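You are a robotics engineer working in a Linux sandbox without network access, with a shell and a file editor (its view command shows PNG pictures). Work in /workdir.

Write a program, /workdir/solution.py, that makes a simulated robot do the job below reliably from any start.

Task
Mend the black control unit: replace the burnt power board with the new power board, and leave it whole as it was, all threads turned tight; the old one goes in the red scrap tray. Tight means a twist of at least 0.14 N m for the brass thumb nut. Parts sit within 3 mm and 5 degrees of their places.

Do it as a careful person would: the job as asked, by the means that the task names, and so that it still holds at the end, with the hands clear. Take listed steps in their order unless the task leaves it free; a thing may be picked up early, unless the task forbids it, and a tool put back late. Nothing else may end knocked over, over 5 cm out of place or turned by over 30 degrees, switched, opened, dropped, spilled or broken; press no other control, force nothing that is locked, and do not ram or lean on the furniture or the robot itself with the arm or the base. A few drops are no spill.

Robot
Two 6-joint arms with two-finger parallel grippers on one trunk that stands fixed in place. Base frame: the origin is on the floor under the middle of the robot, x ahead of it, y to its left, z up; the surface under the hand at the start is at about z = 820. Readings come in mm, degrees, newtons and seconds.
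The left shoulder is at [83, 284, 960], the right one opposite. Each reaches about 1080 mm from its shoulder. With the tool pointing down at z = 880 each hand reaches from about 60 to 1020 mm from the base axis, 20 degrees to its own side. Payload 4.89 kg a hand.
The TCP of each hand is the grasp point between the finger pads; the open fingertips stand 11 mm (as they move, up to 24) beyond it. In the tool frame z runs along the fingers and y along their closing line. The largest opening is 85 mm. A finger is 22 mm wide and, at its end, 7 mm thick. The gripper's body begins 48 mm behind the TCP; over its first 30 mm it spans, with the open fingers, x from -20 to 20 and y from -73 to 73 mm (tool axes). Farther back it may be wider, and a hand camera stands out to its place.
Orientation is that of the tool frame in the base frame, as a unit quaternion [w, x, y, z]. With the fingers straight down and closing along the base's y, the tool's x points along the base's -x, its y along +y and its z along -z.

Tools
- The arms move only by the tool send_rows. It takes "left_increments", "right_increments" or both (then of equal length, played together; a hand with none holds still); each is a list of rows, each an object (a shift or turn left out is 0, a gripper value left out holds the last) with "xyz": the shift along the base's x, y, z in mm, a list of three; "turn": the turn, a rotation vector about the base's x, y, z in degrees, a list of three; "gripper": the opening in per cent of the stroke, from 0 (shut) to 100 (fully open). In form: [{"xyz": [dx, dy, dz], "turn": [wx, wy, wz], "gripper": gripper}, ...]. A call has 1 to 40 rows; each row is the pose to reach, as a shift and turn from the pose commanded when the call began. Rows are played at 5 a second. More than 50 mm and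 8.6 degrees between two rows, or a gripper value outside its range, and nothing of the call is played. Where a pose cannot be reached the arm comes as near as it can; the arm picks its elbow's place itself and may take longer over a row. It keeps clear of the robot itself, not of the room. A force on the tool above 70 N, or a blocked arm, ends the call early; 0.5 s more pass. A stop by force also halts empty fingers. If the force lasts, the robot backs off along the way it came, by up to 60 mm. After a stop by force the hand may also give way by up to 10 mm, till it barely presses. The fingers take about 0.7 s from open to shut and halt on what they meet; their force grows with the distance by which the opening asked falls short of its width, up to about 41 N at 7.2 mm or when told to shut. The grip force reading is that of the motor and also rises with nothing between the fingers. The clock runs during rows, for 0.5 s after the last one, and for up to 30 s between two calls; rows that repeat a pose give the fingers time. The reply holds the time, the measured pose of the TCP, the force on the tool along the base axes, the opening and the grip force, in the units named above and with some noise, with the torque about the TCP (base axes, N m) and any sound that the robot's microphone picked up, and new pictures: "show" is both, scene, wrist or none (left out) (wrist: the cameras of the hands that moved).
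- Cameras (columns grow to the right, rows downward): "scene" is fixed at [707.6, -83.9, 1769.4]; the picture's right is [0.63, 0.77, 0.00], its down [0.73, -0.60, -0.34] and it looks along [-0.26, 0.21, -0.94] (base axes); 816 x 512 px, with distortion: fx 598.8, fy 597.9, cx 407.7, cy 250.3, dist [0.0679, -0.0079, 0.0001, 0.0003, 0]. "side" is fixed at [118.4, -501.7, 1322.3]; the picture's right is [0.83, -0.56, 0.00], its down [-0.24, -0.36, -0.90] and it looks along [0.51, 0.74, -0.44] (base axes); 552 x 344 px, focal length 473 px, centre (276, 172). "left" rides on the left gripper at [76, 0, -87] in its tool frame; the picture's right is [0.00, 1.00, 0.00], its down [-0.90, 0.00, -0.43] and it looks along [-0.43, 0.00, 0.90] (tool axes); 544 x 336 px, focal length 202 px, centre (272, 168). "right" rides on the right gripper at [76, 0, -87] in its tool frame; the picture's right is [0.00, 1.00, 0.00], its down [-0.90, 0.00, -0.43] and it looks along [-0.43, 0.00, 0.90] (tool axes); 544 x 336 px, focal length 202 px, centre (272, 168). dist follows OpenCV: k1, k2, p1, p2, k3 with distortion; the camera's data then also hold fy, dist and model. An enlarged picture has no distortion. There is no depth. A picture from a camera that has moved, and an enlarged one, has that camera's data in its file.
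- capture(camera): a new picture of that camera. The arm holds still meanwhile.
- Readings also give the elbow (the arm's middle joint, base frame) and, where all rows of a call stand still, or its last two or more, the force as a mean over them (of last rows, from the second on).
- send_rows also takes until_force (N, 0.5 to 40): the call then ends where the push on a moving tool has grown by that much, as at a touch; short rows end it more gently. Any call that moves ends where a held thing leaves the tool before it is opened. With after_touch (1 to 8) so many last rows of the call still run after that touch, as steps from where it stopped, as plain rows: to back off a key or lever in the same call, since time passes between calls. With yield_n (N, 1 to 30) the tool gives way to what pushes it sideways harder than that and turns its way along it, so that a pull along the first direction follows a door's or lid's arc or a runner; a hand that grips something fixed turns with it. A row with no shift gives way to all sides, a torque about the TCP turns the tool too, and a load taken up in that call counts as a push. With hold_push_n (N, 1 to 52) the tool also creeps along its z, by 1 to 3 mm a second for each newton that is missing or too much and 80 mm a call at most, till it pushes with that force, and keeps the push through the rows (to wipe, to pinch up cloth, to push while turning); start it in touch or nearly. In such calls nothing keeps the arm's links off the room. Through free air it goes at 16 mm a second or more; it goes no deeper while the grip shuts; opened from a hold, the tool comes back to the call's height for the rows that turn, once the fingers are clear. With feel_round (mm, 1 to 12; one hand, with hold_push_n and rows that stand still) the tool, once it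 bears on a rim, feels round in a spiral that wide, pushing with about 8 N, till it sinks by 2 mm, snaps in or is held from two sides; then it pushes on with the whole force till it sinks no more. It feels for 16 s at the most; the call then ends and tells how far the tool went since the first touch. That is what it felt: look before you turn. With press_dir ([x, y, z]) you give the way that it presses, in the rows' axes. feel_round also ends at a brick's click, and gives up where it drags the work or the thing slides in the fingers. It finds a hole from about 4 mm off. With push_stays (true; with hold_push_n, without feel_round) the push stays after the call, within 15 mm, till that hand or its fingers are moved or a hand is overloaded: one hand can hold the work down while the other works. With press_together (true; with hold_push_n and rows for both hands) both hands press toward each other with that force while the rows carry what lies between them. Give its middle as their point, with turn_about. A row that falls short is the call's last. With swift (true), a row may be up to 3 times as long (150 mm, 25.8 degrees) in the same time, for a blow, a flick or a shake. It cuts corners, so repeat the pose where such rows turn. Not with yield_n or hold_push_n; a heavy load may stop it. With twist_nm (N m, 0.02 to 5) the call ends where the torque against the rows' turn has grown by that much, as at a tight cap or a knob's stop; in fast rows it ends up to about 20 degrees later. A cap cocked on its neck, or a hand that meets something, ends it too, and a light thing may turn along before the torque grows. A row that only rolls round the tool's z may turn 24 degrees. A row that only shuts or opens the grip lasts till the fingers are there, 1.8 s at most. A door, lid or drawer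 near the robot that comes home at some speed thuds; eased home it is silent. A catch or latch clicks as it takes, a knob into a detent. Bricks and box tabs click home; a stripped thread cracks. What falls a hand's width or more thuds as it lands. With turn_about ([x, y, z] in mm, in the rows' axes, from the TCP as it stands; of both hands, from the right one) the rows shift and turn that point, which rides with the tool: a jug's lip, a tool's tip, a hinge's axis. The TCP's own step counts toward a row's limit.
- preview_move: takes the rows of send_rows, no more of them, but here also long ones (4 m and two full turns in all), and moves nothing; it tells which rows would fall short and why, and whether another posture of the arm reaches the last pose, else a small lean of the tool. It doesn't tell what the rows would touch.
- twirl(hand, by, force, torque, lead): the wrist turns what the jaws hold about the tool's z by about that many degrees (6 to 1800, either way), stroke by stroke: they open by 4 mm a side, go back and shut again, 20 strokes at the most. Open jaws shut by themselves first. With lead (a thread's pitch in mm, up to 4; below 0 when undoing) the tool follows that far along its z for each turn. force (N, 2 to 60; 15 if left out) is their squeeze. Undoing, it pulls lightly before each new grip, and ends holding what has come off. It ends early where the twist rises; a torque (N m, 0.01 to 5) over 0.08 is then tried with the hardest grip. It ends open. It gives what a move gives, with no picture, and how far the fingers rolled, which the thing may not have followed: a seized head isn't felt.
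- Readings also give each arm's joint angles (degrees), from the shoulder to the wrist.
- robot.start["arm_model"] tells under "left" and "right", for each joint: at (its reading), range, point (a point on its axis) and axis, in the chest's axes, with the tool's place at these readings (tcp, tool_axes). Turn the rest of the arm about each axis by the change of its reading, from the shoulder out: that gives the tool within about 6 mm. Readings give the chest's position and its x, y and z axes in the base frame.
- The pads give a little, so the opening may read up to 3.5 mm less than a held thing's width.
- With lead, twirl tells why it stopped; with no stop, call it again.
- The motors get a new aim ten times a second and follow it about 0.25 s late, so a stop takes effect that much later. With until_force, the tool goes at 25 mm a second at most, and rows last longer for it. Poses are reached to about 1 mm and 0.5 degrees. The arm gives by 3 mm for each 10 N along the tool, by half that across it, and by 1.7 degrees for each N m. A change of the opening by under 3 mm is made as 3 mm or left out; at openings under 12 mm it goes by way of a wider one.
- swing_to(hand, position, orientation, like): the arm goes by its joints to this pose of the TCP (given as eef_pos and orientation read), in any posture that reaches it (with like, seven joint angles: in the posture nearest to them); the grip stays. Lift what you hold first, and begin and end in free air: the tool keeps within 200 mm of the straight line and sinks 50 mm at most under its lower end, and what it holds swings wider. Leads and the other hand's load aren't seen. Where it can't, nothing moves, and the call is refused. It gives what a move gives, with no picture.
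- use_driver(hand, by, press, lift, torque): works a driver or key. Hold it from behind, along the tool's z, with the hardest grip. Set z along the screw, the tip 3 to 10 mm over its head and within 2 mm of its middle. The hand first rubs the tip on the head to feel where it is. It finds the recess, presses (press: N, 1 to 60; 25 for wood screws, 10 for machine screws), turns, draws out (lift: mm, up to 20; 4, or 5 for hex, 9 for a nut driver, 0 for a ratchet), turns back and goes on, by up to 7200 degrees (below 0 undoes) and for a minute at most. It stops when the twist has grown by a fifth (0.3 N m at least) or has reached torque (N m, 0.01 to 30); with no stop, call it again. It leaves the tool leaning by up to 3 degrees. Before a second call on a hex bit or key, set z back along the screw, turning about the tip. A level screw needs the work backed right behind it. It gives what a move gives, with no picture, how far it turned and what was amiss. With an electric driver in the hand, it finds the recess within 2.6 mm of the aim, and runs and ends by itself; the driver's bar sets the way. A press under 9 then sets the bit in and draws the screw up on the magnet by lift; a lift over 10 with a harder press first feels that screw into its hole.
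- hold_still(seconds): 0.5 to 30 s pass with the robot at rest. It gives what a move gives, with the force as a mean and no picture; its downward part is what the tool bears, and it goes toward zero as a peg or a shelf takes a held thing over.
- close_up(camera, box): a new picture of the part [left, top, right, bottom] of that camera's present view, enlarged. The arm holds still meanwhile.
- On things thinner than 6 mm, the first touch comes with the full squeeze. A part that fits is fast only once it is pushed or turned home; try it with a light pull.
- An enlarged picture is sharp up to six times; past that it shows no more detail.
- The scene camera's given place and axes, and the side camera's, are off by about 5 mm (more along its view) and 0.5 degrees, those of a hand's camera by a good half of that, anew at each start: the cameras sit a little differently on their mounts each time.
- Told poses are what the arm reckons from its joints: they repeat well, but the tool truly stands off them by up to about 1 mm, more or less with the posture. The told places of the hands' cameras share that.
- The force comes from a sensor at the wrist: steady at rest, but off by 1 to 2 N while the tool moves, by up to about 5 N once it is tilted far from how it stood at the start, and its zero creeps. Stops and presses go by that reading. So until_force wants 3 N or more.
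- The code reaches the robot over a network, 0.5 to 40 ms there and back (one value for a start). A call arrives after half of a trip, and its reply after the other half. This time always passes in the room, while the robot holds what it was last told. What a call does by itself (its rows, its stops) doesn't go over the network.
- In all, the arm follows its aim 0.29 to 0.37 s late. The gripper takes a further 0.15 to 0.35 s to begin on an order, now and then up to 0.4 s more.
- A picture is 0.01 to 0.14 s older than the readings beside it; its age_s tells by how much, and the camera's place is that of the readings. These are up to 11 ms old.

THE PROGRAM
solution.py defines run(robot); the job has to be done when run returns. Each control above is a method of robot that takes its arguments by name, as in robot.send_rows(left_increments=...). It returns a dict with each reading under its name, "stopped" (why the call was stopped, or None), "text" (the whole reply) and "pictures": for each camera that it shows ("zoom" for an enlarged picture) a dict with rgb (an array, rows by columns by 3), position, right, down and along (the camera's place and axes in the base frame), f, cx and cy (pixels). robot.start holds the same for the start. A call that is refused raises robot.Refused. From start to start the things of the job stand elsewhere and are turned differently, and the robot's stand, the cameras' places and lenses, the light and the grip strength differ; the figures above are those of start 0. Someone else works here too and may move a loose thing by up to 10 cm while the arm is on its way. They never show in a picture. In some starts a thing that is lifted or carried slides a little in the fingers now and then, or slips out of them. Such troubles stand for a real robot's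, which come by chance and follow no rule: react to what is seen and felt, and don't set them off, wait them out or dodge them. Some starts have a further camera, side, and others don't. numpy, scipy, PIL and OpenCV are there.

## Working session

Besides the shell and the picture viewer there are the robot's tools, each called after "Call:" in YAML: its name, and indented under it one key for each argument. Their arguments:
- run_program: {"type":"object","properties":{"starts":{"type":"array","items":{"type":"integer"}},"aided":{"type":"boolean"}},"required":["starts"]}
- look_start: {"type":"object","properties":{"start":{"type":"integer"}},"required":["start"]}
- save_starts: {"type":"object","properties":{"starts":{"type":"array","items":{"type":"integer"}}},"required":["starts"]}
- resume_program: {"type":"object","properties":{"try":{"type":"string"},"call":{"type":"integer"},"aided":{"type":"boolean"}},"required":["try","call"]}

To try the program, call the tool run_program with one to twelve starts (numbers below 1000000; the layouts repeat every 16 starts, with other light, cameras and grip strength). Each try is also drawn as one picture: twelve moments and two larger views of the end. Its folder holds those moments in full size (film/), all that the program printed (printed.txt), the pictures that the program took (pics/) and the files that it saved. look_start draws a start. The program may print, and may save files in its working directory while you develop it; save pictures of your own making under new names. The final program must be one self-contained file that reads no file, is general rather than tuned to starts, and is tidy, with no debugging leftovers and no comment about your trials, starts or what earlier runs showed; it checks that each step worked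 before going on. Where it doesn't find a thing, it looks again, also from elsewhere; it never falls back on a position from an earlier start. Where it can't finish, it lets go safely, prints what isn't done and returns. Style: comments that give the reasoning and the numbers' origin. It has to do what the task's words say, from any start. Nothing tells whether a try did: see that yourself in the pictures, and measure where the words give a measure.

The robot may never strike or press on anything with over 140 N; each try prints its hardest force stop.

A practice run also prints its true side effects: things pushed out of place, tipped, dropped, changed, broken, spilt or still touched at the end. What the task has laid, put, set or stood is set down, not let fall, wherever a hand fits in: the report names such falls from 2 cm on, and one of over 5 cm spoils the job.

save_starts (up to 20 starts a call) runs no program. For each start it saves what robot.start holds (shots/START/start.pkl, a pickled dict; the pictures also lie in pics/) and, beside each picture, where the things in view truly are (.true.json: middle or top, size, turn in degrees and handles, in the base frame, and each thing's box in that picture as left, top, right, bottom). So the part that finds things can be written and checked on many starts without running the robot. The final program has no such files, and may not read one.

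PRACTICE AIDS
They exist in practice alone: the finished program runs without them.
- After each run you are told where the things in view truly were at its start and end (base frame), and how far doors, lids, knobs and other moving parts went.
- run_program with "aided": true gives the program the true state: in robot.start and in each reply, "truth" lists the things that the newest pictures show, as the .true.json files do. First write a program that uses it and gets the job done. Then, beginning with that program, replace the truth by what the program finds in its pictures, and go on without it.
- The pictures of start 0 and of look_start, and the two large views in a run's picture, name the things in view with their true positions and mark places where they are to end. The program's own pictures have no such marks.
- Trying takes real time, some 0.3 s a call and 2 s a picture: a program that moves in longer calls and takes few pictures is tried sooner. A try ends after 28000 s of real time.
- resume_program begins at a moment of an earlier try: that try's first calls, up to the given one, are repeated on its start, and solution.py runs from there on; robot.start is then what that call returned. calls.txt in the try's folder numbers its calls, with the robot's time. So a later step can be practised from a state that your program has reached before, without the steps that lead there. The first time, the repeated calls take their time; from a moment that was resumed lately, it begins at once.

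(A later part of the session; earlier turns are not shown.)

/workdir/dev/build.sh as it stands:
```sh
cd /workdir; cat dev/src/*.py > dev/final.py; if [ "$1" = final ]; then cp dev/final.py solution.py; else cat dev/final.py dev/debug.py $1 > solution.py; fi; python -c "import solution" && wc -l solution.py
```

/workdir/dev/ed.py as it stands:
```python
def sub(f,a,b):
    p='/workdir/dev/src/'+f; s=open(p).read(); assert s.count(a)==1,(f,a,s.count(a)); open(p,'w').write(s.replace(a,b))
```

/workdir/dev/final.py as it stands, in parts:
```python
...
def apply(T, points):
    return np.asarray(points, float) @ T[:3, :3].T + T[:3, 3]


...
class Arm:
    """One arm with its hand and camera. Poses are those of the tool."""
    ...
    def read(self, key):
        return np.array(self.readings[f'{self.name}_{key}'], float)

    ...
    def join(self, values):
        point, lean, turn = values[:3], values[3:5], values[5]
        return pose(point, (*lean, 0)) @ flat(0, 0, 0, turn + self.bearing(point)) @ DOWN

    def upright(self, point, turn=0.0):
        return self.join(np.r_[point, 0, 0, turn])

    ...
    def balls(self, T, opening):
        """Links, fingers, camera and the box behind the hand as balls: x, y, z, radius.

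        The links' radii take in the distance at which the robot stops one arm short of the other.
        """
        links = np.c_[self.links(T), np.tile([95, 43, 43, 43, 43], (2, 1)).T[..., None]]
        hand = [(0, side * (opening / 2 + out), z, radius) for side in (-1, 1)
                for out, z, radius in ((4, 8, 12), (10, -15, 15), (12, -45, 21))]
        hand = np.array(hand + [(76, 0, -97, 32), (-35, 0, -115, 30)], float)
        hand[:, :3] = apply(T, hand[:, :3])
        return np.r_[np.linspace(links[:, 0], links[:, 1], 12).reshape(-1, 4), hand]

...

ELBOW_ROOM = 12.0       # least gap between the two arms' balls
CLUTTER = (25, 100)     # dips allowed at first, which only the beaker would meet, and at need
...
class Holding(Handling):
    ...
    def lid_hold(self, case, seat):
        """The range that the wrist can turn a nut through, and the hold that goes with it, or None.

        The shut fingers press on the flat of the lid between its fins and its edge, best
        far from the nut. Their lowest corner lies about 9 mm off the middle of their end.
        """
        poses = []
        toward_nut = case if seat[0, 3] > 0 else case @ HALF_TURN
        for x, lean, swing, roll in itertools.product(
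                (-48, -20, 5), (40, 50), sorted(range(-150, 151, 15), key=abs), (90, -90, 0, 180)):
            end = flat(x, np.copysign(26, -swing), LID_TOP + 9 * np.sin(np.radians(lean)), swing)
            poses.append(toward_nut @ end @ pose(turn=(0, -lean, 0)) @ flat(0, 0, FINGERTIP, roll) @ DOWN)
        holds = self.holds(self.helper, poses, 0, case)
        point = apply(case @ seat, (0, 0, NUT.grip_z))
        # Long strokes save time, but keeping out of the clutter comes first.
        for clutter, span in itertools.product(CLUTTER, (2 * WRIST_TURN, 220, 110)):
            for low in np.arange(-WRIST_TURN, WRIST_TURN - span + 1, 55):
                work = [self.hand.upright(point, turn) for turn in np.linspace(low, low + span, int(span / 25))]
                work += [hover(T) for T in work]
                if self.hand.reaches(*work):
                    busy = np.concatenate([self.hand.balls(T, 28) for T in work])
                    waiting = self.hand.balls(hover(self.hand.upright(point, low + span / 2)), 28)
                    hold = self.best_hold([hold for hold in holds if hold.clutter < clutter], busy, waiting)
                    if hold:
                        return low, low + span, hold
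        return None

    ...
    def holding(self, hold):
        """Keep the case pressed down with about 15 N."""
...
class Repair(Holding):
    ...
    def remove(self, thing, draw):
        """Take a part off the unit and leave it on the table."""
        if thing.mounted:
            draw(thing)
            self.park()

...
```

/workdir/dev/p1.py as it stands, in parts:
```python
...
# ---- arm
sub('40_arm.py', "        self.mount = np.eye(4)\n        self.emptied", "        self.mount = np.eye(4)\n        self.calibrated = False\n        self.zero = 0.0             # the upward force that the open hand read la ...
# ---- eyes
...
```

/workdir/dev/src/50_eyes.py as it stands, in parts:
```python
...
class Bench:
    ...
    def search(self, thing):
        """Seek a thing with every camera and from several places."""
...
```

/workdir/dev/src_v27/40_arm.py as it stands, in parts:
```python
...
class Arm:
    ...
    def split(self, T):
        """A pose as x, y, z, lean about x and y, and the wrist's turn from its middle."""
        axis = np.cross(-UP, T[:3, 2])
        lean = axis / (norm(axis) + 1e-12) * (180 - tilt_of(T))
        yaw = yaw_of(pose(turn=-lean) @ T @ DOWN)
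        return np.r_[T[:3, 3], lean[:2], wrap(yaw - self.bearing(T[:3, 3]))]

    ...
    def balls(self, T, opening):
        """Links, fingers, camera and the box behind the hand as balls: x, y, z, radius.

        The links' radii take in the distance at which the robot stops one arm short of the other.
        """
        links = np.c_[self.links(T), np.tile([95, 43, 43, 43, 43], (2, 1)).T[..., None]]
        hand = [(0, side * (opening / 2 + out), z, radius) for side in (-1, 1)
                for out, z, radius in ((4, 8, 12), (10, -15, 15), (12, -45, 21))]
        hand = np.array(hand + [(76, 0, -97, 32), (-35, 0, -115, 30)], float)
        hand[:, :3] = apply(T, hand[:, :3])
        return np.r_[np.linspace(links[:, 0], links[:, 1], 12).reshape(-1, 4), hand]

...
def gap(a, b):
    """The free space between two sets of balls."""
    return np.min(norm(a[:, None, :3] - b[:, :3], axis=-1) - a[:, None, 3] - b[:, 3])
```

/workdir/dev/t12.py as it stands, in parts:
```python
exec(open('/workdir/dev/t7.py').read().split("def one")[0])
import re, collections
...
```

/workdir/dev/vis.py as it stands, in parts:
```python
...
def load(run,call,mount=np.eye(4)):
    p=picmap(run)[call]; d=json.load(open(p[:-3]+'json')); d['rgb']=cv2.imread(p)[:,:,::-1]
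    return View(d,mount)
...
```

```bash
cd /workdir; ls runs/028_start112/film; sed -n 381,438p runs/028_start112/log.txt | cut -c1-200 | sed 's/  */ /g' | tail -36; grep -n "^44[01]" runs/028_start112/calls.txt | cut -c1-400
```

```text
00_0s.png
01_27s.png
02_66s.png
03_99s.png
04_146s.png
05_189s.png
06_267s.png
07_334s.png
08_459s.png
09_574s.png
10_757s.png
11_807s.png
366 t607.4 r g.lower.feel n14 [691.1 -6.4 902.5 0. 0.3 -89.6] e [ 0.4 0.7 10.6] 0.58 F [0.7 0. 1.4] Mz 0.03 w 20.7 stopped in row 10 (right hand): the force on the tool change 
 lower first thumb nut 4.6
367 t608.9 r leave_seated.release.set_fingers n2 [691.1 -6.4 902.5 0. 0.3 -89.6] e [0. 0. 0.] 0.0 F [0.3 0. 0.7] Mz 0.04 w 27.7 
368 t610.0 r release.rise.move n3 [690.4 -6.3 931.8 0. 0.3 -89.6] e [-0.7 0.1 -0.2] 0.0 F [ 0.2 -0.4 1.1] Mz 0.0 w 27.7 
369 t611.7 r leave_seated.travel.move n2 [691. -7. 931.8 -0. -0. -89.6] e [-0.1 -0.6 -0.2] 0.26 F [ 0.1 -0.1 1.7] Mz 0.03 w 85.1 
 fit 370 fit_loose.leave_seated.confirm NUT q 0.83 [690.98 -5.88 871.75 -66.32 -0. -0. ] d [-1.35 0.6 0.05 -0. -0. -0. ]
371 t612.9 r find.travel.move n3 [669.5 40.1 931.7 -0.4 -0. -93. ] e [-0.6 -0.2 -0.3] 0.48 F [ 0. -0.3 1.2] Mz 0.01 w 85.1 
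 fit 372 find_case.find.confirm UNIT q 0.83 [670.2 39.85 820.07 -66.33 0.02 0. ] d [ 0.43 -0.06 0.07 -0. 0.02 0. ]
373 t616.0 r at_nut.travel.move n6 [690.5 -7.8 931.7 0.5 -0. 0. ] e [-0.6 -0. -0.3] 0.47 F [0.5 0.1 0.9] Mz 0.02 w 27.7 
374 t618.9 l at_nut.holding.move n11 [650.4 149.2 969.5 -36.6 -16.1 36.2] e [-0.1 -0.4 -0.3] 0.24 F [ 1.4 0. -0.8] Mz -0.15 w 0.0 
375 t623.3 l at_nut.holding.feel n19 [668. 108.3 901.1 -36.5 -16.2 39.3] e [-0.5 -0.1 -0.1] 0.3 F [ 1.1 0.2 -0.4] Mz -0.12 w 0.0 
376 t625.9 l at_nut.holding.feel n11 [668.8 107.7 888.2 -36.5 -16.2 39.3] e [ 0.3 -0.7 5. ] 0.3 F [ 1.5 -0.3 1.1] Mz -0.1 w 0.0 stopped in row 10 (left hand): the force on the tool changed 
377 t627.1 l fit_nut.at_nut.holding n3 [668.5 107.9 887.5 -36.8 -16.3 39.2] e [-0.3 0.2 3.2] 0.27 F [ 0.5 -0.7 8.1] Mz -0.1 w 0.0 
378 t628.3 l fit_nut.at_nut.holding n3 [668.5 108. 887.5 -36.8 -16.4 39.2] e [-0.3 0.3 5.1] 0.36 F [-0.4 -0.8 10.9] Mz -0.07 w 0.0 
379 t629.5 l fit_nut.at_nut.holding n3 [668.6 108. 887.4 -37. -16.5 39.2] e [-0.2 0.3 5.9] 0.54 F [-0.2 -0.9 12.8] Mz -0.12 w 0.0 
 fit 380 fit_nut.at_nut.confirm UNIT q 0.91 [670.16 40.16 820.17 -66.33 0.01 0.01] d [-0.3 0.09 0.17 -0.01 0.01 0.01]
381 t631.9 r fit_nut.straddle.move n9 [690. -7.6 932.2 -0.5 0.2 165.9] e [-1. -0.1 0.2] 0.52 F [0.1 0.3 1.5] Mz 0.02 w 27.7 
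382 t633.5 r fit_nut.straddle.feel n5 [690.1 -7.6 917.4 -0.5 0.2 165.8] e [-0.9 -0.1 0.4] 0.56 F [ 0.2 -0.5 0.9] Mz 0.04 w 27.7 
383 t635.8 r fit_nut.straddle.feel n8 [689.9 -7.6 899. -0.5 0.2 165.8] e [-1.1 -0.1 0. ] 0.56 F [-0.3 -0.2 1.7] Mz 0.03 w 27.7 
384 t640.4 r persist.fit_nut n18 [ 689.6 -7.2 898. -0.2 -0.1 -166.2] e [-1.4 0.3 1.4] 0.25 F [0.7 0.5 4. ] Mz 0.05 w 20.7 
385 t648.2 r persist.fit_nut n32 [ 690.2 -7.2 898.6 -0.1 0.1 -166.2] e [-0.8 0.3 2. ] 0.2 F [-0.4 3. 3.1] Mz 0.03 w 19.9 
386 t656.6 r persist.fit_nut n32 [ 689.6 -7.2 898. -0.3 0.3 -166. ] e [-1.4 0.3 1.4] 0.41 F [-4.2 -0.8 4.2] Mz 0.03 w 19.9 
387 t665.0 r persist.fit_nut n32 [ 690.4 -6.8 897.9 -0.1 0.1 -166.3] e [-0.6 0.7 1.3] 0.27 F [0.6 1.7 2.9] Mz 0.04 w 19.9 
388 t673.2 r persist.fit_nut n32 [ 690.6 -6.8 898.7 -0. -0.3 -166.3] e [-0.4 0.7 2.1] 0.34 F [-0.1 3.1 4.6] Mz 0.03 w 19.9 
389 t681.6 r persist.fit_nut n32 [ 690.4 -7. 898.7 -0.1 -0. -166.2] e [-0.6 0.5 2.1] 0.16 F [-0.9 3. 4.6] Mz 0.06 w 19.9 
390 t690.0 r persist.fit_nut n32 [ 690. -7.4 897. -0.3 -0.1 -166. ] e [-1. 0.1 0.4] 0.35 F [-1.3 1.7 2.3] Mz 0.16 w 20.7 
391 t694.4 r persist.fit_nut n18 [690.2 -7.4 898.9 -0.6 0.2 166. ] e [-0.8 0.1 -0.1] 0.62 F [ 1.4 -0.6 0.7] Mz 0.01 w 26.9 
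392 t696.0 r g.tighten.set_fingers n2 [689.9 -7. 899.2 -0.5 0.2 165.9] e [-1.1 0.5 0.2] 0.51 F [0.9 1.3 1. ] Mz 0.05 w 19.9 
393 t697.1 r fit_nut.g.tighten n2 [689.6 -7.3 899.3 -0.4 0.2 164.6] e [-1.4 0.2 0.3] 0.75 F [-0.8 2.5 0.5] Mz 0.36 w 20.4 
 tighten 0.35 after 2
394 t698.3 r at_nut.let_go.set_fingers n2 [690.1 -7.7 899.1 -0.2 0.2 163.7] e [-0.9 -0.2 0.1] 0.44 F [0.2 0.3 0.2] Mz 0.02 w 27.2 
395 t699.5 r let_go.rise.move n3 [690.1 -7.5 931.9 -0.2 0.2 163.7] e [-0.9 -0. -0.1] 0.44 F [ 0.4 -0.6 0.5] Mz 0.01 w 27.2 
396 t701.9 r fit_nut.at_nut.move n9 [689.9 -7.6 932.7 0.3 -0.2 -0.1] e [-1.2 0.2 0.7] 0.33 F [0.6 0.3 0.7] Mz 0.02 w 27.2 
397 t703.5 l at_nut.holding.move n5 [668.3 108.8 900.3 -36.6 -15.8 39.5] e [-0.2 0.4 -0.9] 0.26 F [ 1.3 -0.2 -0.9] Mz -0.14 w 0.0 
398 t704.7 l at_nut.holding.move n3 [649.8 149.7 969.8 -36.7 -15.8 36.4] e [-0.7 0.1 0. ] 0.25 F [ 1.3 -0.3 -0.6] Mz -0.14 w 0.0 
399 t707.5 l holding.rest.move n11 [ 399.2 420. 1169.7 0. -0.1 0.3] e [-0.8 0.1 -0.4] 0.35 F [ 0.5 -0.1 0.5] Mz -0.01 w 0.0 
440:440 787.0 s send_rows
441:441 790.3 s send_rows
```

View /workdir/runs/028_start112/film.png

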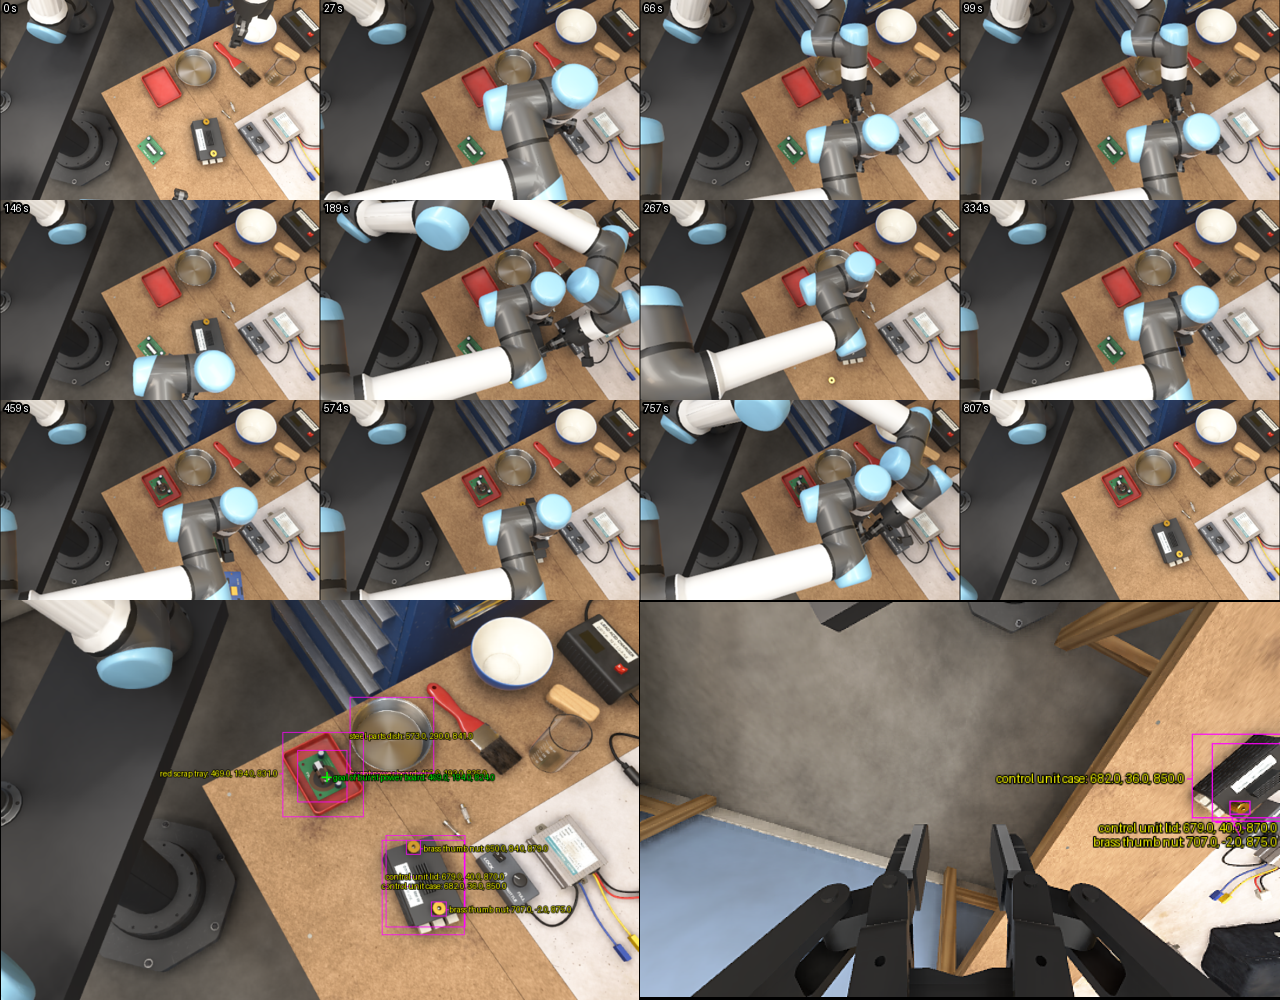

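```bash
cd /workdir; sed -n 76,112p runs/028_start112/log.txt | cut -c1-170 | sed 's/  */ /g' | grep -E "holding|unscrew n" | head -16; cat dev/hgeo.py | head -40; cat > dev/t23.py <<'E'
exec(open('/workdir/dev/vis.py').read())
st=pickle.load(open(sorted(glob.glob('/workdir/shots/*/start.pkl'))[0],'rb'))
class R: start=st
r=Arm(R,'right',dict(st)); l=Arm(R,'left',dict(st))
TL=l.join(np.array([713.1,46.4,886.5,-39.9,30.5,162.4])); BL=l.balls(TL,0)
print(TL[:3,:3],apply(TL,(76,0,-87)))
for t in range(-110,111,10):
    B=r.balls(r.upright(np.array([650,88,899.]),t),27)
    d=norm(B[:,None,:3]-BL[:,:3],axis=-1)-B[:,None,3]-BL[:,3]; i,j=np.unravel_index(d.argmin(),d.shape)
    d2=d[60:]; i2,j2=np.unravel_index(d2.argmin(),d2.shape)
    print(t,round(d.min(),1),i,j,'| hand',round(d2.min(),1),i2+60,j2, B[66,:3])
print(BL[60:])
E
python dev/t23.py
```

```text
 83 t153.7 l at_nut.holding.move n12 [759. 166.9 968.9 -24.6 31.5 137.9] e [-0.1 0.1 -0.9] 0.28 F [ 0.6 -0.7 -0.4] Mz -0.08 w 0.0 
 84 t155.2 l at_nut.holding.move n4 [758.7 46. 969. -24.7 31.4 146.8] e [-0.4 -0.8 -0.8] 0.18 F [-0.1 -1. -0.4] Mz -0.07 w 0.0 
 85 t159.7 l at_nut.holding.feel n19 [723.8 18.9 900.7 -24.7 31.4 149.6] e [-0. 0. -0.5] 0.18 F [ 0.6 -1.1 -0.6] Mz -0.11 w 0.0 
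 86 t162.1 l at_nut.holding.feel n11 [724.2 18.9 888.3 -24.7 31.4 149.7] e [0.4 0. 5.1] 0.19 F [ 0.5 -1.6 0.9] Mz -0.11 w 0.0 stopped in row 10 (left hand): the force
 87 t163.3 l unscrew.at_nut.holding n3 [724.1 18.6 887.5 -24.8 31.5 149.6] e [-0.1 -0.3 3.3] 0.14 F [-0.8 -1.3 8.3] Mz -0.11 w 0.0 
 88 t164.6 l unscrew.at_nut.holding n3 [724.2 18.6 887.5 -24.8 31.5 149.6] e [ 0. -0.3 5.2] 0.14 F [-1.3 -1.4 11.6] Mz -0.12 w 0.0 
 89 t165.8 l unscrew.at_nut.holding n3 [724.2 18.6 887.4 -24.9 31.4 149.6] e [ 0. -0.3 6. ] 0.26 F [-1.7 -1.4 13.8] Mz -0.12 w 0.0 
 95 t175.8 r persist.remove.unscrew n10 [648. 90.4 899.2 0.4 -0.1 53.9] e [-0.4 -0.4 0.6] 0.42 F [ 1.6 -0.1 0.4] Mz -0.02 w 20.7 
 96 t182.3 r persist.remove.unscrew n23 [647.8 90.2 899.6 0.3 -0. 54.5] e [-0.6 -0.6 0.4] 0.57 F [ 2.7 -2.7 0.3] Mz -0.01 w 20.7 
 97 t188.6 r persist.remove.unscrew n23 [647.9 90.1 900.2 0.5 -0. 54. ] e [-0.5 -0.7 0.4] 0.49 F [ 1.8 -3.2 2.7] Mz -0.02 w 20.7 
 98 t195.0 r persist.remove.unscrew n23 [647.9 90.3 900.5 0.5 -0. 54.5] e [-0.5 -0.5 0.1] 0.68 F [ 2.7 -2.7 -0.7] Mz -0.01 w 20.7 
 99 t201.0 r persist.remove.unscrew n23 [647.8 90.6 901.2 0.4 -0.1 54.1] e [-0.6 -0.2 0.1] 0.44 F [ 2. -0.7 0.3] Mz -0.03 w 19.9 
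100 t207.4 r persist.remove.unscrew n23 [647.8 90.3 901.4 0.4 -0.1 54.3] e [-0.6 -0.5 -0.3] 0.52 F [ 1.8 -3. 0.4] Mz -0.01 w 19.9 
101 t213.8 r persist.remove.unscrew n23 [647.9 90.6 902. 0.4 -0.1 54.3] e [-0.5 -0.2 -0.3] 0.52 F [ 0.9 0.1 -0.6] Mz -0.02 w 19.9 
102 t220.2 r persist.remove.unscrew n23 [647.8 90.3 903.1 0.4 -0.1 54.3] e [-0.6 -0.5 0.2] 0.52 F [ 2.1 -2.2 0.1] Mz -0.02 w 19.9 
103 t226.8 r persist.remove.unscrew n23 [647.7 90.7 903.6 0.4 -0.1 54. ] e [-0.7 -0.1 0.1] 0.41 F [ 2.1 -0.5 -0.2] Mz -0.02 w 19.9 
import pickle,cv2,numpy as np
exec(open('dev/lib1.py').read())
ims=[]
for i,ax in enumerate([0,1,1]):
    z=pickle.load(open('runs/011_start0/h%d.pkl'%i,'rb')); R=z['R']
    u,v=np.meshgrid(np.arange(-130,130,.5),np.arange(-300,50,.5))
    P=z['tcp']+u[...,None]*R[:,ax]+v[...,None]*R[:,2]
    uv=proj(z,P).astype(np.float32)
    im=cv2.remap(z['rgb'][:,:,::-1].copy(),uv[...,0],uv[...,1],cv2.INTER_CUBIC)
    im=(255*(im/255.)**0.6).astype(np.uint8)
    for a in range(-120,121,20): cv2.line(im,((a+130)*2,0),((a+130)*2,700),(0,255,255) if a==0 else (0,120,0),1); cv2.putText(im,str(a),((a+130)*2-10,690),0,.35,(0,0,255))
    for a in range(-280,41,20): cv2.line(im,(0,(a+300)*2),(520,(a+300)*2),(0,255,255) if a==0 else (0,120,0),1); cv2.putText(im,str(a),(0,(a+300)*2),0,.35,(0,0,255))
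    ims.append(im)
cv2.imwrite('dev/a.png',np.hstack(ims))
[[ 0.8  -0.38 -0.47]
 [-0.6  -0.51 -0.61]
 [-0.    0.77 -0.64]] [814.23  53.56 941.87]
-110 16.5 65 59 | hand 16.5 65 59 [635.74 162.65 996.  ]
-100 17.4 65 59 | hand 17.4 65 59 [622.99 159.04 996.  ]
-90 19.2 65 59 | hand 19.2 65 59 [611.07 153.27 996.  ]
-80 21.9 65 59 | hand 21.9 65 59 [600.33 145.52 996.  ]
-70 25.2 65 59 | hand 25.2 65 59 [591.09 136.02 996.  ]
-60 29.1 59 59 | hand 29.1 65 59 [583.65 125.06 996.  ]
-50 29.1 59 59 | hand 30.4 67 59 [578.22 112.98 996.  ]
-40 28.1 67 59 | hand 28.1 67 59 [574.97 100.13 996.  ]
-30 26.8 67 59 | hand 26.8 67 59 [574.01  86.92 996.  ]
-20 26.7 67 59 | hand 26.7 67 59 [575.35  73.74 996.  ]
-10 26.3 67 67 | hand 26.3 67 67 [578.96  60.99 996.  ]
0 25.8 67 67 | hand 25.8 67 67 [584.73  49.07 996.  ]
10 23.8 62 65 | hand 23.8 62 65 [592.48  38.33 996.  ]
20 21.0 62 65 | hand 21.0 62 65 [601.98  29.09 996.  ]
30 19.0 62 65 | hand 19.0 62 65 [612.94  21.65 996.  ]
40 17.9 62 65 | hand 17.9 62 65 [625.02  16.22 996.  ]
50 17.8 62 59 | hand 17.8 62 59 [637.87  12.97 996.  ]
60 16.7 62 59 | hand 16.7 62 59 [651.08  12.01 996.  ]
70 16.5 62 59 | hand 16.5 62 59 [664.26  13.35 996.  ]
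80 17.4 62 59 | hand 17.4 62 59 [677.01  16.96 996.  ]
90 19.2 62 59 | hand 19.2 62 59 [688.93  22.73 996.  ]
100 21.9 62 59 | hand 21.9 62 59 [699.67  30.48 996.  ]
110 17.7 66 59 | hand 17.7 66 59 [708.91  39.98 996.  ]
[[710.9   43.56 878.31  12.  ]
 [723.95  60.67 888.41  15.  ]
 [738.72  80.01 906.07  21.  ]
 [707.83  39.47 884.46  12.  ]
 [716.25  50.45 903.78  15.  ]
 [729.49  67.74 924.51  21.  ]
 [818.9   59.66 948.27  32.  ]
 [738.9  137.78 960.21  30.  ]]
```

View /workdir/runs/028_start112/film/10_757s.png

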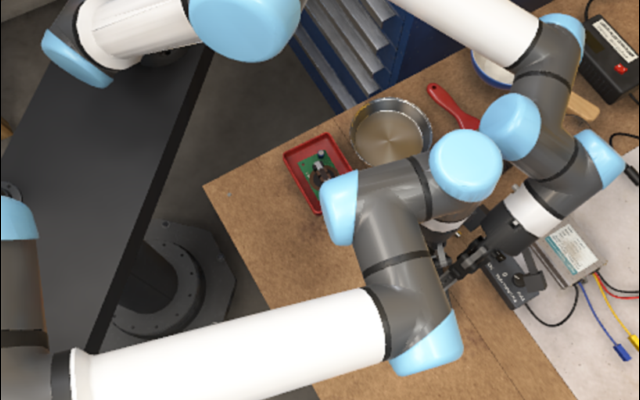

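```bash
cd /workdir; python dev/hgeo.py; python - <<'E'
import pickle
for i in range(3):
    z=pickle.load(open('/workdir/runs/011_start0/h%d.pkl'%i,'rb')); print({k:(v if k in('tcp','position') else '') for k,v in z.items()})
E
grep -n "h%d\|gripper" runs/011_start0/solution.py | head
```

```text
{'position': array([ 118.4, -501.7, 1322.3]), 'right': '', 'down': '', 'along': '', 'f': '', 'cx': '', 'cy': '', 'age_s': '', 'rgb': '', 'tcp': array([ 560.,  -20., 1010.]), 'R': ''}
{'position': array([ 118.4, -501.7, 1322.3]), 'right': '', 'down': '', 'along': '', 'f': '', 'cx': '', 'cy': '', 'age_s': '', 'rgb': '', 'tcp': array([ 560.,  -20., 1010.]), 'R': ''}
{'position': array([ 118.4, -501.7, 1322.3]), 'right': '', 'down': '', 'along': '', 'f': '', 'cx': '', 'cy': '', 'age_s': '', 'rgb': '', 'tcp': array([ 560.,  -20., 1010.]), 'R': ''}
26:        print(tag,'t',o['time_s'],'p',p,'yaw %.1f'%y,l,'F',s.get('force'),'M',s.get('moment'),'w',s.get('gripper_width'),s.get('finger_force'),'j7',s.get('joint angles')[-1],(o['stopped'] or '')[:90])
38:            if g is not None: row['gripper']=g
102:        z=zoom(robot,'side',c,P-R[:,2]*125,175,'h%d'%i)
103:        pickle.dump(dict(z,tcp=A.p,R=R),open('h%d.pkl'%i,'wb'))
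```

View /workdir/dev/a.png

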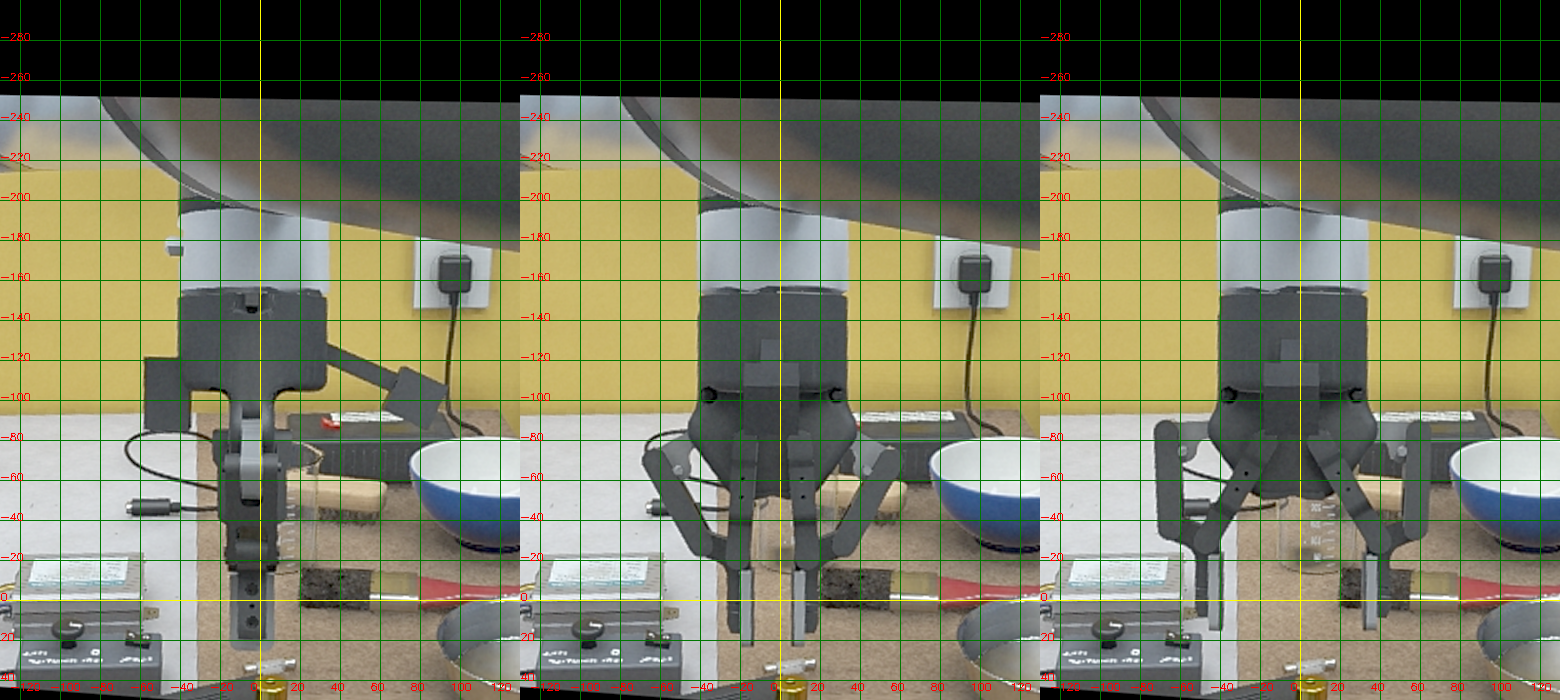

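```bash
cd /workdir/dev; cat > e15.py <<'E'
from ed import sub
sub('40_arm.py','''        """Links, fingers, camera and the box behind the hand as balls: x, y, z, radius.

        The links' radii take in the distance at which the robot stops one arm short of the other.
        """''','''        """Links, fingers, camera and the box behind the hand as balls: x, y, z, radius.

        The links' radii take in the distance at which the robot stops one arm short of the other.
        Even when the fingers are shut, their knuckles stand out by over 60 mm.
        """''')
sub('40_arm.py','''        hand = [(0, side * (opening / 2 + out), z, radius) for side in (-1, 1)
                for out, z, radius in ((4, 8, 12), (10, -15, 15), (12, -45, 21))]
''','''        finger = [(4 + opening / 2, 8, 12), (12 + opening / 2, -20, 17), (12 + opening / 2, -45, 21),
                  (33 + opening / 4, -45, 17), (48 + opening / 12, -68, 17)]
        hand = [(0, side * y, z, radius) for side in (-1, 1) for y, z, radius in finger]
''')
E
python e15.py; cat > t24.py <<'E'
exec(open('/workdir/dev/vis.py').read())
import re
st=pickle.load(open(sorted(glob.glob('/workdir/shots/*/start.pkl'))[0],'rb'))
class R: start=st
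A={'r':Arm(R,'right',dict(st)),'l':Arm(R,'left',dict(st))}
for d in sorted(glob.glob('/workdir/runs/02[5-8]_*')):
    L=[l for l in open(d+'/log.txt') if re.match(r'\s*\d+ t',l)]
    out=[]; hold=None; pts=[]; Fs=[]
    def flush():
        global hold,pts,Fs
        if hold is not None and pts:
            a,TL,w=hold; BL=A[a].balls(TL,w); o=A['r' if a=='l' else 'l']; p=np.array(pts)
            g=min(gap(o.balls(o.upright(p[:,:3].mean(0),t),28)[60:],BL[55:]) for t in np.linspace(p[:,5].min(),p[:,5].max(),25))
            out.append('%.0f/%.0f'%(g,max(Fs)))
        hold=None; pts=[]; Fs=[]
    for l in L:
        f=l.split(); v=np.array(re.search(r'\[(.*?)\]',l).group(1).split(),float); F=np.array(re.search(r'F \[(.*?)\]',l).group(1).split(),float)
        if f[3].endswith('at_nut.holding') or f[3]=='at_nut.holding.feel': hold=(f[2],A[f[2]].join(v),0)
        elif hold is not None and f[2]!=hold[0] and ('straddle.feel' in f[3] or f[3] in('persist.fit_nut','persist.remove.unscrew')): pts.append(v); Fs.append(norm(F[:2]))
        elif 'holding.rest' in f[3]: flush()
    print(d[14:],*out)
E
python t24.py
```

```text
025_start50 9/3
025_start53 9/4
025_start63 8/2
026_start50 9/2 8/3
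026_start54 9/3 -3/4
026_start63 8/3 9/5
027_start100 10/4 19/5 9/4 18/3
027_start101 8/5 8/3 8/2 5/3
027_start103 9/4 5/3 7/3 3/1
027_start105 9/3 24/2 6/3 22/2
027_start106 10/3 9/3 9/2 7/4
027_start108 10/3 6/4 8/2 6/3
027_start111 8/3 8/3 8/3 8/3
027_start99 10/3 6/3 9/3 6/4
028_start112 10/3 16/4 7/4 -4/8
028_start113 11/5 13/2 7/4 12/4
028_start114 9/4 9/5 8/2 6/3
028_start118 9/3 -4/4 9/3 -4/5
028_start120 9/2 13/6 8/5 13/5
028_start123 8/3 6/3 7/4 5/4
028_start125 9/3 14/3 8/5 12/4
028_start126 9/4 13/5 7/5 11/4
```

```bash
cd /workdir/dev; cat t7.py; sh build.sh; time python t7.py 2>&1 | tail -60 | cut -c1-220
```

```text
import pickle,time,sys
sys.path.insert(0,'/workdir/dev')
exec(open('/workdir/dev/final.py').read())
np.set_printoptions(precision=1,suppress=True,linewidth=170)
CH=pickle.load(open('/workdir/dev/charts.pkl','rb'))
class R: pass
def bench(s):
    r=R(); r.start=pickle.load(open(f'/workdir/shots/{s}/start.pkl','rb')); b=Repair(r); c=CH[s]
    b.new.at,b.tray.at=c['new'],c['tray']; b.note(b.case,c['case']); g=b.grid; b.bare=(c['room']>4)[np.clip(np.rint((g[...,1]+600)/3).astype(int),3,400),np.clip(np.rint((g[...,0]-50)/3).astype(int),0,400)]
    if s!=12: b.bare[g[...,1]<-600]=False
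    if s==3: b.bare[(b.grid[...,1]<-170)&(abs(b.grid[...,0]-860)<165)]=True
    b.bare|=b.footprint(b.case,10)|b.footprint(b.new,8)|b.footprint(b.tray,8); return b
def desc(h):
    T=h.at; return 'l%2.0f w%d c%2.0f'%(180-tilt_of(T),len(h.way),h.clutter)
def pd(p): return 'NONE' if p is None else '%s%.0f'%(p.arm.name[0],180-tilt_of(p.grip))
def draw(b,s):
    im=cv2.cvtColor(np.uint8(b.bare*150),cv2.COLOR_GRAY2BGR)
    for t,col in zip(b.things,((0,255,255),(0,0,255),(0,255,0),(0,128,0),(255,0,0),(30,30,30),(0,160,255),(0,160,255))):
        if t.mounted: continue
        x,y=t.shape.half; p=apply(t.at,[(x,y,0),(-x,y,0),(-x,-y,0),(x,-y,0)])[:,:2]
        cv2.fillPoly(im,[np.int32((p-(70,-750))/3)],col)
    im=im[50:350,54:354][::-1].copy(); cv2.putText(im,str(s),(5,20),0,.7,(255,255,0),2); return im
def dry(b):
    line=''; t=time.time()
    if not b.workable(b.case.at):
        got=[]
        def fetch(thing,planner): got.append(planner()); raise StopIteration
        b.find_case=lambda:None; b.fetch=fetch
        try: b.bring_near()
        except StopIteration: pass
        line+=' MOVE %s by %.0f %.0f'%(pd(got[0]),*apart(got[0].goal,b.case.at)); b.note(b.case,got[0].goal)
        line+=' back '+pd(b.plan(b.case,b.case.at,[b.origin]))
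    C=b.case.at; arm,grip,h=b.rim_hold(C); line+=f' rim {arm.name[0]} '+desc(h)
    for seat in NUT_SEATS: lo,hi,h=b.lid_hold(C,seat); line+=f' | {hi-lo:3.0f} '+desc(h)
    for th in (*b.nuts,b.lid,b.logic):
        b.load=None
        if th.shape is NUT: g=inv(th.at)@b.hand.upright(apply(th.at,(0,0,31)),hi); b.load=Load(b.hand,th,g); b.hand.aim=hover(th.at@g)
        if th is b.logic: b.load=Load(arm,th,grip); arm.aim=hover(th.at@grip)
        p=b.parking(th); th.mounted=False; th.at=p.goal; b.load=None
        line+=' %s:%.0f'%(pd(p),norm((p.goal-C)[:2,3]))
        goals=[C@th.seat@flat(0,0,0,y) for y in (range(0,360,15) if th.shape is NUT else [0])]
        if not b.plan(th,th.at,goals,True): line+='!'
    goals=[b.tray.at@flat(0,0,4,e+y) for e in (0,180) for y in (0,-18,18)]
    for th,goals,exact in ((b.burnt,goals,False),(b.new,[C@POWER_SEAT],True)):
        line+=' | '
        for k in range(4):
            p=b.plan(th,th.at,goals,exact)
            if p: line+=pd(p); th.at=p.goal; th.mounted=th is b.new; break
            p=b.parking(th,goals,exact); line+='via'+pd(p)+' '; th.at=p.goal; th.mounted=False
        else: line+='FAIL'
    return line+' %.0fs'%(time.time()-t)
def one(s):
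    b=bench(s)
    try: line=dry(b)
    except Exception as e: line=repr(e)+str(b.case.at[:2,3])+str(yaw_of(b.case.at))
    return f'{s:2d}'+line,draw(b,s)
if __name__=='__main__':
    from multiprocessing import Pool
    out=Pool(2).map(one,range(16)); ims=[o[1] for o in out]
    print('\n'.join(o[0] for o in out))
    cv2.imwrite('/workdir/dev/charts.png',np.vstack([np.hstack(ims[i:i+4]) for i in range(0,16,4)]))
1861 solution.py
 0 rim r l50 w2 c 0 | 332 l40 w2 c 0 | 220 l40 w3 c25 r0:139 r0:130 r0:282 r0:171 | r0 | r0 12s
 1 rim r l50 w2 c 1 | 332 l40 w2 c 0 | 220 l50 w2 c16 r0:135 r0:139 r0:171 r0:126 | r0 | r0 7s
 2 rim r l50 w2 c 0 | 332 l40 w2 c 0 | 332 l40 w2 c 0 r0:154 r0:218 r0:240 r0:164 | r0 | viar0 r0 8s
 3 MOVE r0 by 24 10 back r0 rim r l50 w2 c10 | 332 l40 w2 c 0 | 110 l50 w2 c41 r0:271 r0:138 r0:272 r0:193 | l12 | vial0 r0 20s
 4 rim r l50 w2 c14 | 332 l40 w2 c 0 | 332 l50 w2 c 0 r0:135 r0:121 r0:171 r0:133 | r0 | r0 6s
 5 rim l l50 w3 c22 | 332 l40 w2 c 0 | 332 l40 w2 c 3 r0:136 r0:208 r0:187 l0:135 | r0 | r0 5s
 6 MOVE r0 by 102 75 back r0 rim r l50 w2 c 0 | 332 l50 w2 c 0 | 332 l40 w2 c 0 r0:182 r0:138 r0:183 r0:132 | r0 | r0 23s
 7 rim r l50 w2 c 0 | 332 l40 w2 c 0 | 332 l50 w2 c16 r0:100 r0:127 r0:175 r0:143 | r0 | r0 4s
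 8 rim r l50 w2 c 0 | 332 l40 w2 c 0 | 220 l40 w2 c 3 r0:248 r0:136 r0:172 r0:141 | r0 | r0 5s
 9 rim r l50 w2 c 0 | 332 l40 w2 c 0 | 332 l50 w2 c 0 r0:138 r0:127 r0:171 r0:116 | r0 | r0 4s
10 rim r l50 w2 c13 | 332 l40 w2 c 0 | 332 l40 w2 c 0 r0:131 r0:151 r0:179 r0:145 | r0 | r0 6s
11 rim r l50 w2 c 0 | 332 l40 w2 c 0 | 220 l50 w2 c 0 r0:135 r0:142 r0:169 r0:142 | r0 | r0 6s
12 MOVE r0 by 30 27 back r0 rim r l50 w2 c 0 | 332 l40 w2 c 0 | 110 l50 w3 c16 r0:373 r0:360 r0:267 r0:153 | viar12 l0 | viar25 r0 5s
13 rim r l50 w2 c11 | 332 l40 w2 c 0 | 220 l50 w2 c16 r0:217 r0:228 r0:200 r0:308 | r0 | r0 8s
14 rim r l50 w2 c15 | 332 l40 w2 c 0 | 220 l40 w2 c 0 r0:136 r0:127 r0:170 r0:122 | r0 | r0 8s
15 rim l l50 w2 c65 | 332 l40 w2 c 0 | 332 l50 w2 c 0 r0:125 r0:128 r0:142 l0:144 | r0 | r0 5s
real	1m9.163s
user	2m7.380s
sys	0m5.688s
```

```bash
cd /workdir/dev; python - <<'E'
from ed import sub
sub('40_arm.py','''        finger = [(4 + opening / 2, 8, 12), (12 + opening / 2, -20, 17), (12 + opening / 2, -45, 21),
                  (33 + opening / 4, -45, 17), (48 + opening / 12, -68, 17)]
''','''        finger = [(4 + opening / 2, 8, 12), (10 + opening / 2, -15, 15), (12 + opening / 2, -45, 21),
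                  (34 + opening / 4, -45, 12), (50 + opening / 12, -68, 12)]
''')
E
python t24.py | tr '\n' ';' | sed 's/0[0-9][0-9]_start//g'; sh build.sh; python t7.py 2>&1 | tail -60 | cut -c1-220; echo OLD; cp final.py final_new.py; cat src_v27/*.py > final.py; python t7.py | cut -c1-75; cp final_new.py final.py; rm final_new.py
```

```text
50 12/3;53 12/4;63 11/2;50 12/2 11/3;54 13/3 0/4;63 11/3 12/5;100 13/4 22/5 12/4 21/3;101 11/5 11/3 11/2 8/3;103 12/4 8/3 10/3 7/1;105 12/3 27/2 9/3 26/2;106 13/3 12/3 12/2 10/4;108 13/3 9/4 11/2 9/3;111 11/3 11/3 11/3 11/3;99 13/3 10/3 12/3 9/4;112 13/3 19/4 10/4 -1/8;113 14/5 13/2 11/4 12/4;114 13/4 12/5 11/2 9/3;118 12/3 1/4 12/3 -1/5;120 13/2 13/6 11/5 13/5;123 11/3 14/3 10/4 12/4;125 12/3 14/3 11/5 12/4;126 12/4 16/5 10/5 15/4;1861 solution.py
 0 rim r l50 w2 c 0 | 332 l40 w2 c 0 | 220 l40 w3 c21 r0:139 r0:130 r0:282 r0:171 | r0 | r0 11s
 1 rim r l50 w2 c 1 | 332 l40 w2 c 0 | 220 l40 w2 c 0 r0:135 r0:139 r0:171 r0:126 | r0 | r0 6s
 2 rim r l50 w2 c 0 | 332 l40 w2 c 0 | 332 l40 w2 c 0 r0:154 r0:218 r0:240 r0:164 | r0 | viar0 r0 8s
 3 rim r l50 w2 c 0 | 332 l40 w2 c 0 | 110 l50 w2 c37 r0:261 r0:138 r0:280 r0:369 | l12 | viar12 r0 9s
 4 rim r l50 w2 c14 | 332 l40 w2 c 0 | 332 l50 w2 c 0 r0:135 r0:121 r0:171 r0:133 | r0 | r0 6s
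 5 rim l l50 w3 c22 | 332 l40 w2 c 0 | 332 l40 w2 c 3 r0:136 r0:208 r0:187 l0:135 | r0 | r0 5s
 6 MOVE r0 by 102 75 back r0 rim r l50 w2 c 0 | 332 l50 w2 c 0 | 332 l40 w2 c 0 r0:182 r0:138 r0:183 r0:132 | r0 | r0 22s
 7 rim r l50 w2 c 0 | 332 l40 w2 c 0 | 332 l50 w2 c16 r0:100 r0:127 r0:175 r0:143 | r0 | r0 4s
 8 rim r l50 w2 c 0 | 332 l40 w2 c 0 | 220 l40 w2 c 3 r0:248 r0:136 r0:172 r0:141 | r0 | r0 5s
 9 rim r l50 w2 c 0 | 332 l40 w2 c 0 | 332 l50 w3 c 0 r0:138 r0:127 r0:171 r0:116 | r0 | r0 4s
10 rim r l50 w2 c13 | 332 l40 w2 c 0 | 332 l40 w2 c 0 r0:131 r0:151 r0:179 r0:145 | r0 | r0 6s
11 rim r l50 w2 c 0 | 332 l40 w2 c 0 | 220 l50 w2 c 0 r0:135 r0:142 r0:169 r0:142 | r0 | r0 6s
12 MOVE r0 by 30 27 back r0 rim r l50 w2 c 0 | 332 l40 w2 c 0 | 110 l50 w3 c16 r0:373 r0:360 r0:267 r0:153 | viar12 l0 | viar25 r0 5s
13 rim r l50 w2 c11 | 332 l40 w2 c 0 | 220 l50 w2 c16 r0:217 r0:228 r0:200 r0:308 | r0 | r0 8s
14 rim r l50 w2 c15 | 332 l40 w2 c 0 | 332 l50 w2 c 0 r0:136 r0:127 r0:170 r0:122 | r0 | r0 7s
15 rim l l50 w2 c65 | 332 l40 w2 c 0 | 332 l50 w2 c 0 r0:125 r0:128 r0:142 l0:144 | r0 | r0 5s
OLD
 0 rim r l50 w2 c 0 | 332 l40 w2 c 0 | 220 l40 w3 c 0 r0:139 r0:130 r0:282 
 1 rim r l50 w2 c 1 | 332 l40 w2 c 0 | 220 l40 w2 c 0 r0:135 r0:139 r0:171 
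 2 rim r l50 w2 c 0 | 332 l40 w2 c 0 | 332 l40 w2 c 0 r0:154 r0:218 r0:240 
 3 rim r l50 w2 c 0 | 332 l40 w2 c 0 | 110 l50 w2 c 6 r0:261 r0:138 r0:280 
 4 rim r l50 w2 c14 | 332 l40 w2 c 0 | 332 l50 w2 c 0 r0:135 r0:121 r0:171 
 5 rim l l50 w3 c22 | 332 l40 w2 c 0 | 332 l40 w2 c 3 r0:136 r0:208 r0:187 
 6 rim l l50 w2 c 0 | 332 l40 w2 c 0 | 220 l40 w2 c 0 r0:129 r0:129 r0:170 
 7 rim r l50 w2 c 0 | 332 l40 w2 c 0 | 332 l40 w2 c 3 r0:100 r0:127 r0:175 
 8 rim r l50 w2 c 0 | 332 l40 w2 c 0 | 220 l40 w2 c 3 r0:248 r0:136 r0:172 
 9 rim r l50 w2 c 0 | 332 l40 w2 c 0 | 332 l50 w3 c 0 r0:138 r0:127 r0:171 
10 rim r l50 w2 c13 | 332 l40 w2 c 0 | 332 l40 w2 c 0 r0:131 r0:151 r0:179 
11 rim r l50 w2 c 0 | 332 l40 w2 c 0 | 220 l40 w2 c 0 r0:135 r0:142 r0:169 
12 MOVE r0 by 30 27 back r0 rim r l50 w2 c 0 | 332 l40 w2 c 0 | 332 l50 w2 
13 rim r l50 w2 c11 | 332 l40 w2 c 0 | 220 l50 w2 c16 r0:217 r0:228 r0:200 
14 rim r l50 w2 c15 | 332 l40 w2 c 0 | 332 l50 w2 c 0 r0:136 r0:127 r0:170 
15 rim l l50 w2 c65 | 332 l40 w2 c 0 | 332 l40 w2 c 0 r0:125 r0:128 r0:142 
```

```bash
cd /workdir/dev; cat > t25.py <<'E'
import sys; sys.argv=['x']
src=open('/workdir/dev/t7.py').read().split("if __name__")[0]
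def run(name,*subs):
    code=open('/workdir/dev/final.py').read()
    for a,b in subs: assert a in code,a; code=code.replace(a,b)
    G={}; exec(src.replace("exec(open('/workdir/dev/final.py').read())","exec(CODE)"),dict(CODE=code,G=G,__name__='m') if 0 else G.update(CODE=code,__name__='__main__') or G)
    out=[]
    for s in (0,3,6,12,15):
        b=G['bench'](s); C=b.case.at; t=G['time'].time(); line=f'{s}:'
        if s==12: C=G['pose']((-30,0,0))@C
        for seat in G['NUT_SEATS']:
            r=b.lid_hold(G['pose']((6,0,0))@C,seat); line+=' NONE' if not r else f' {r[1]-r[0]:3.0f} '+G['desc'](r[2])
        out.append(line+' %.0fs'%(G['time'].time()-t))
    print(name,*out,sep='\n   ',flush=True)
run('now')
run('lean60',("(40, 50), sorted","(40, 50, 60), sorted"))
run('roll45',("(90, -90, 0, 180)","(90, -90, 0, 180, 45, -45, 135, -135)"))
run('room8',("ELBOW_ROOM = 12.0","ELBOW_ROOM = 8.0"),("[95, 43, 43, 43, 43]","[97, 45, 45, 45, 43]"))
E
python t25.py
```

```text
now
   0: 332 l40 w2 c 0 110 l50 w2 c 0 5s
   3: 332 l40 w2 c 0 110 l50 w2 c37 4s
   6: 332 l40 w2 c 0 NONE 8s
   12: 332 l40 w2 c 0 NONE 2s
   15: 332 l40 w2 c 0 332 l50 w2 c 0 2s
lean60
   0: 332 l40 w2 c 0 110 l50 w2 c 0 5s
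   3: 332 l40 w2 c 0 220 l60 w2 c46 5s
   6: 332 l40 w2 c 0 110 l60 w2 c31 9s
   12: 332 l40 w2 c 0 110 l60 w2 c54 2s
   15: 332 l40 w2 c 0 332 l50 w2 c 0 2s
roll45
   0: 332 l40 w2 c 0 110 l50 w2 c 0 10s
   3: 332 l40 w2 c 0 110 l50 w2 c37 8s
   6: 332 l40 w2 c 0 110 l50 w2 c42 16s
   12: 332 l40 w2 c 0 NONE 5s
   15: 332 l40 w2 c 0 332 l50 w2 c 0 5s
room8
   0: 332 l40 w2 c 0 110 l50 w2 c 0 5s
   3: 332 l40 w2 c 0 110 l50 w2 c 7 2s
   6: 332 l40 w2 c 0 110 l50 w2 c 0 4s
   12: 332 l40 w2 c 0 110 l50 w2 c37 2s
   15: 332 l40 w2 c 0 332 l50 w2 c 0 2s
```

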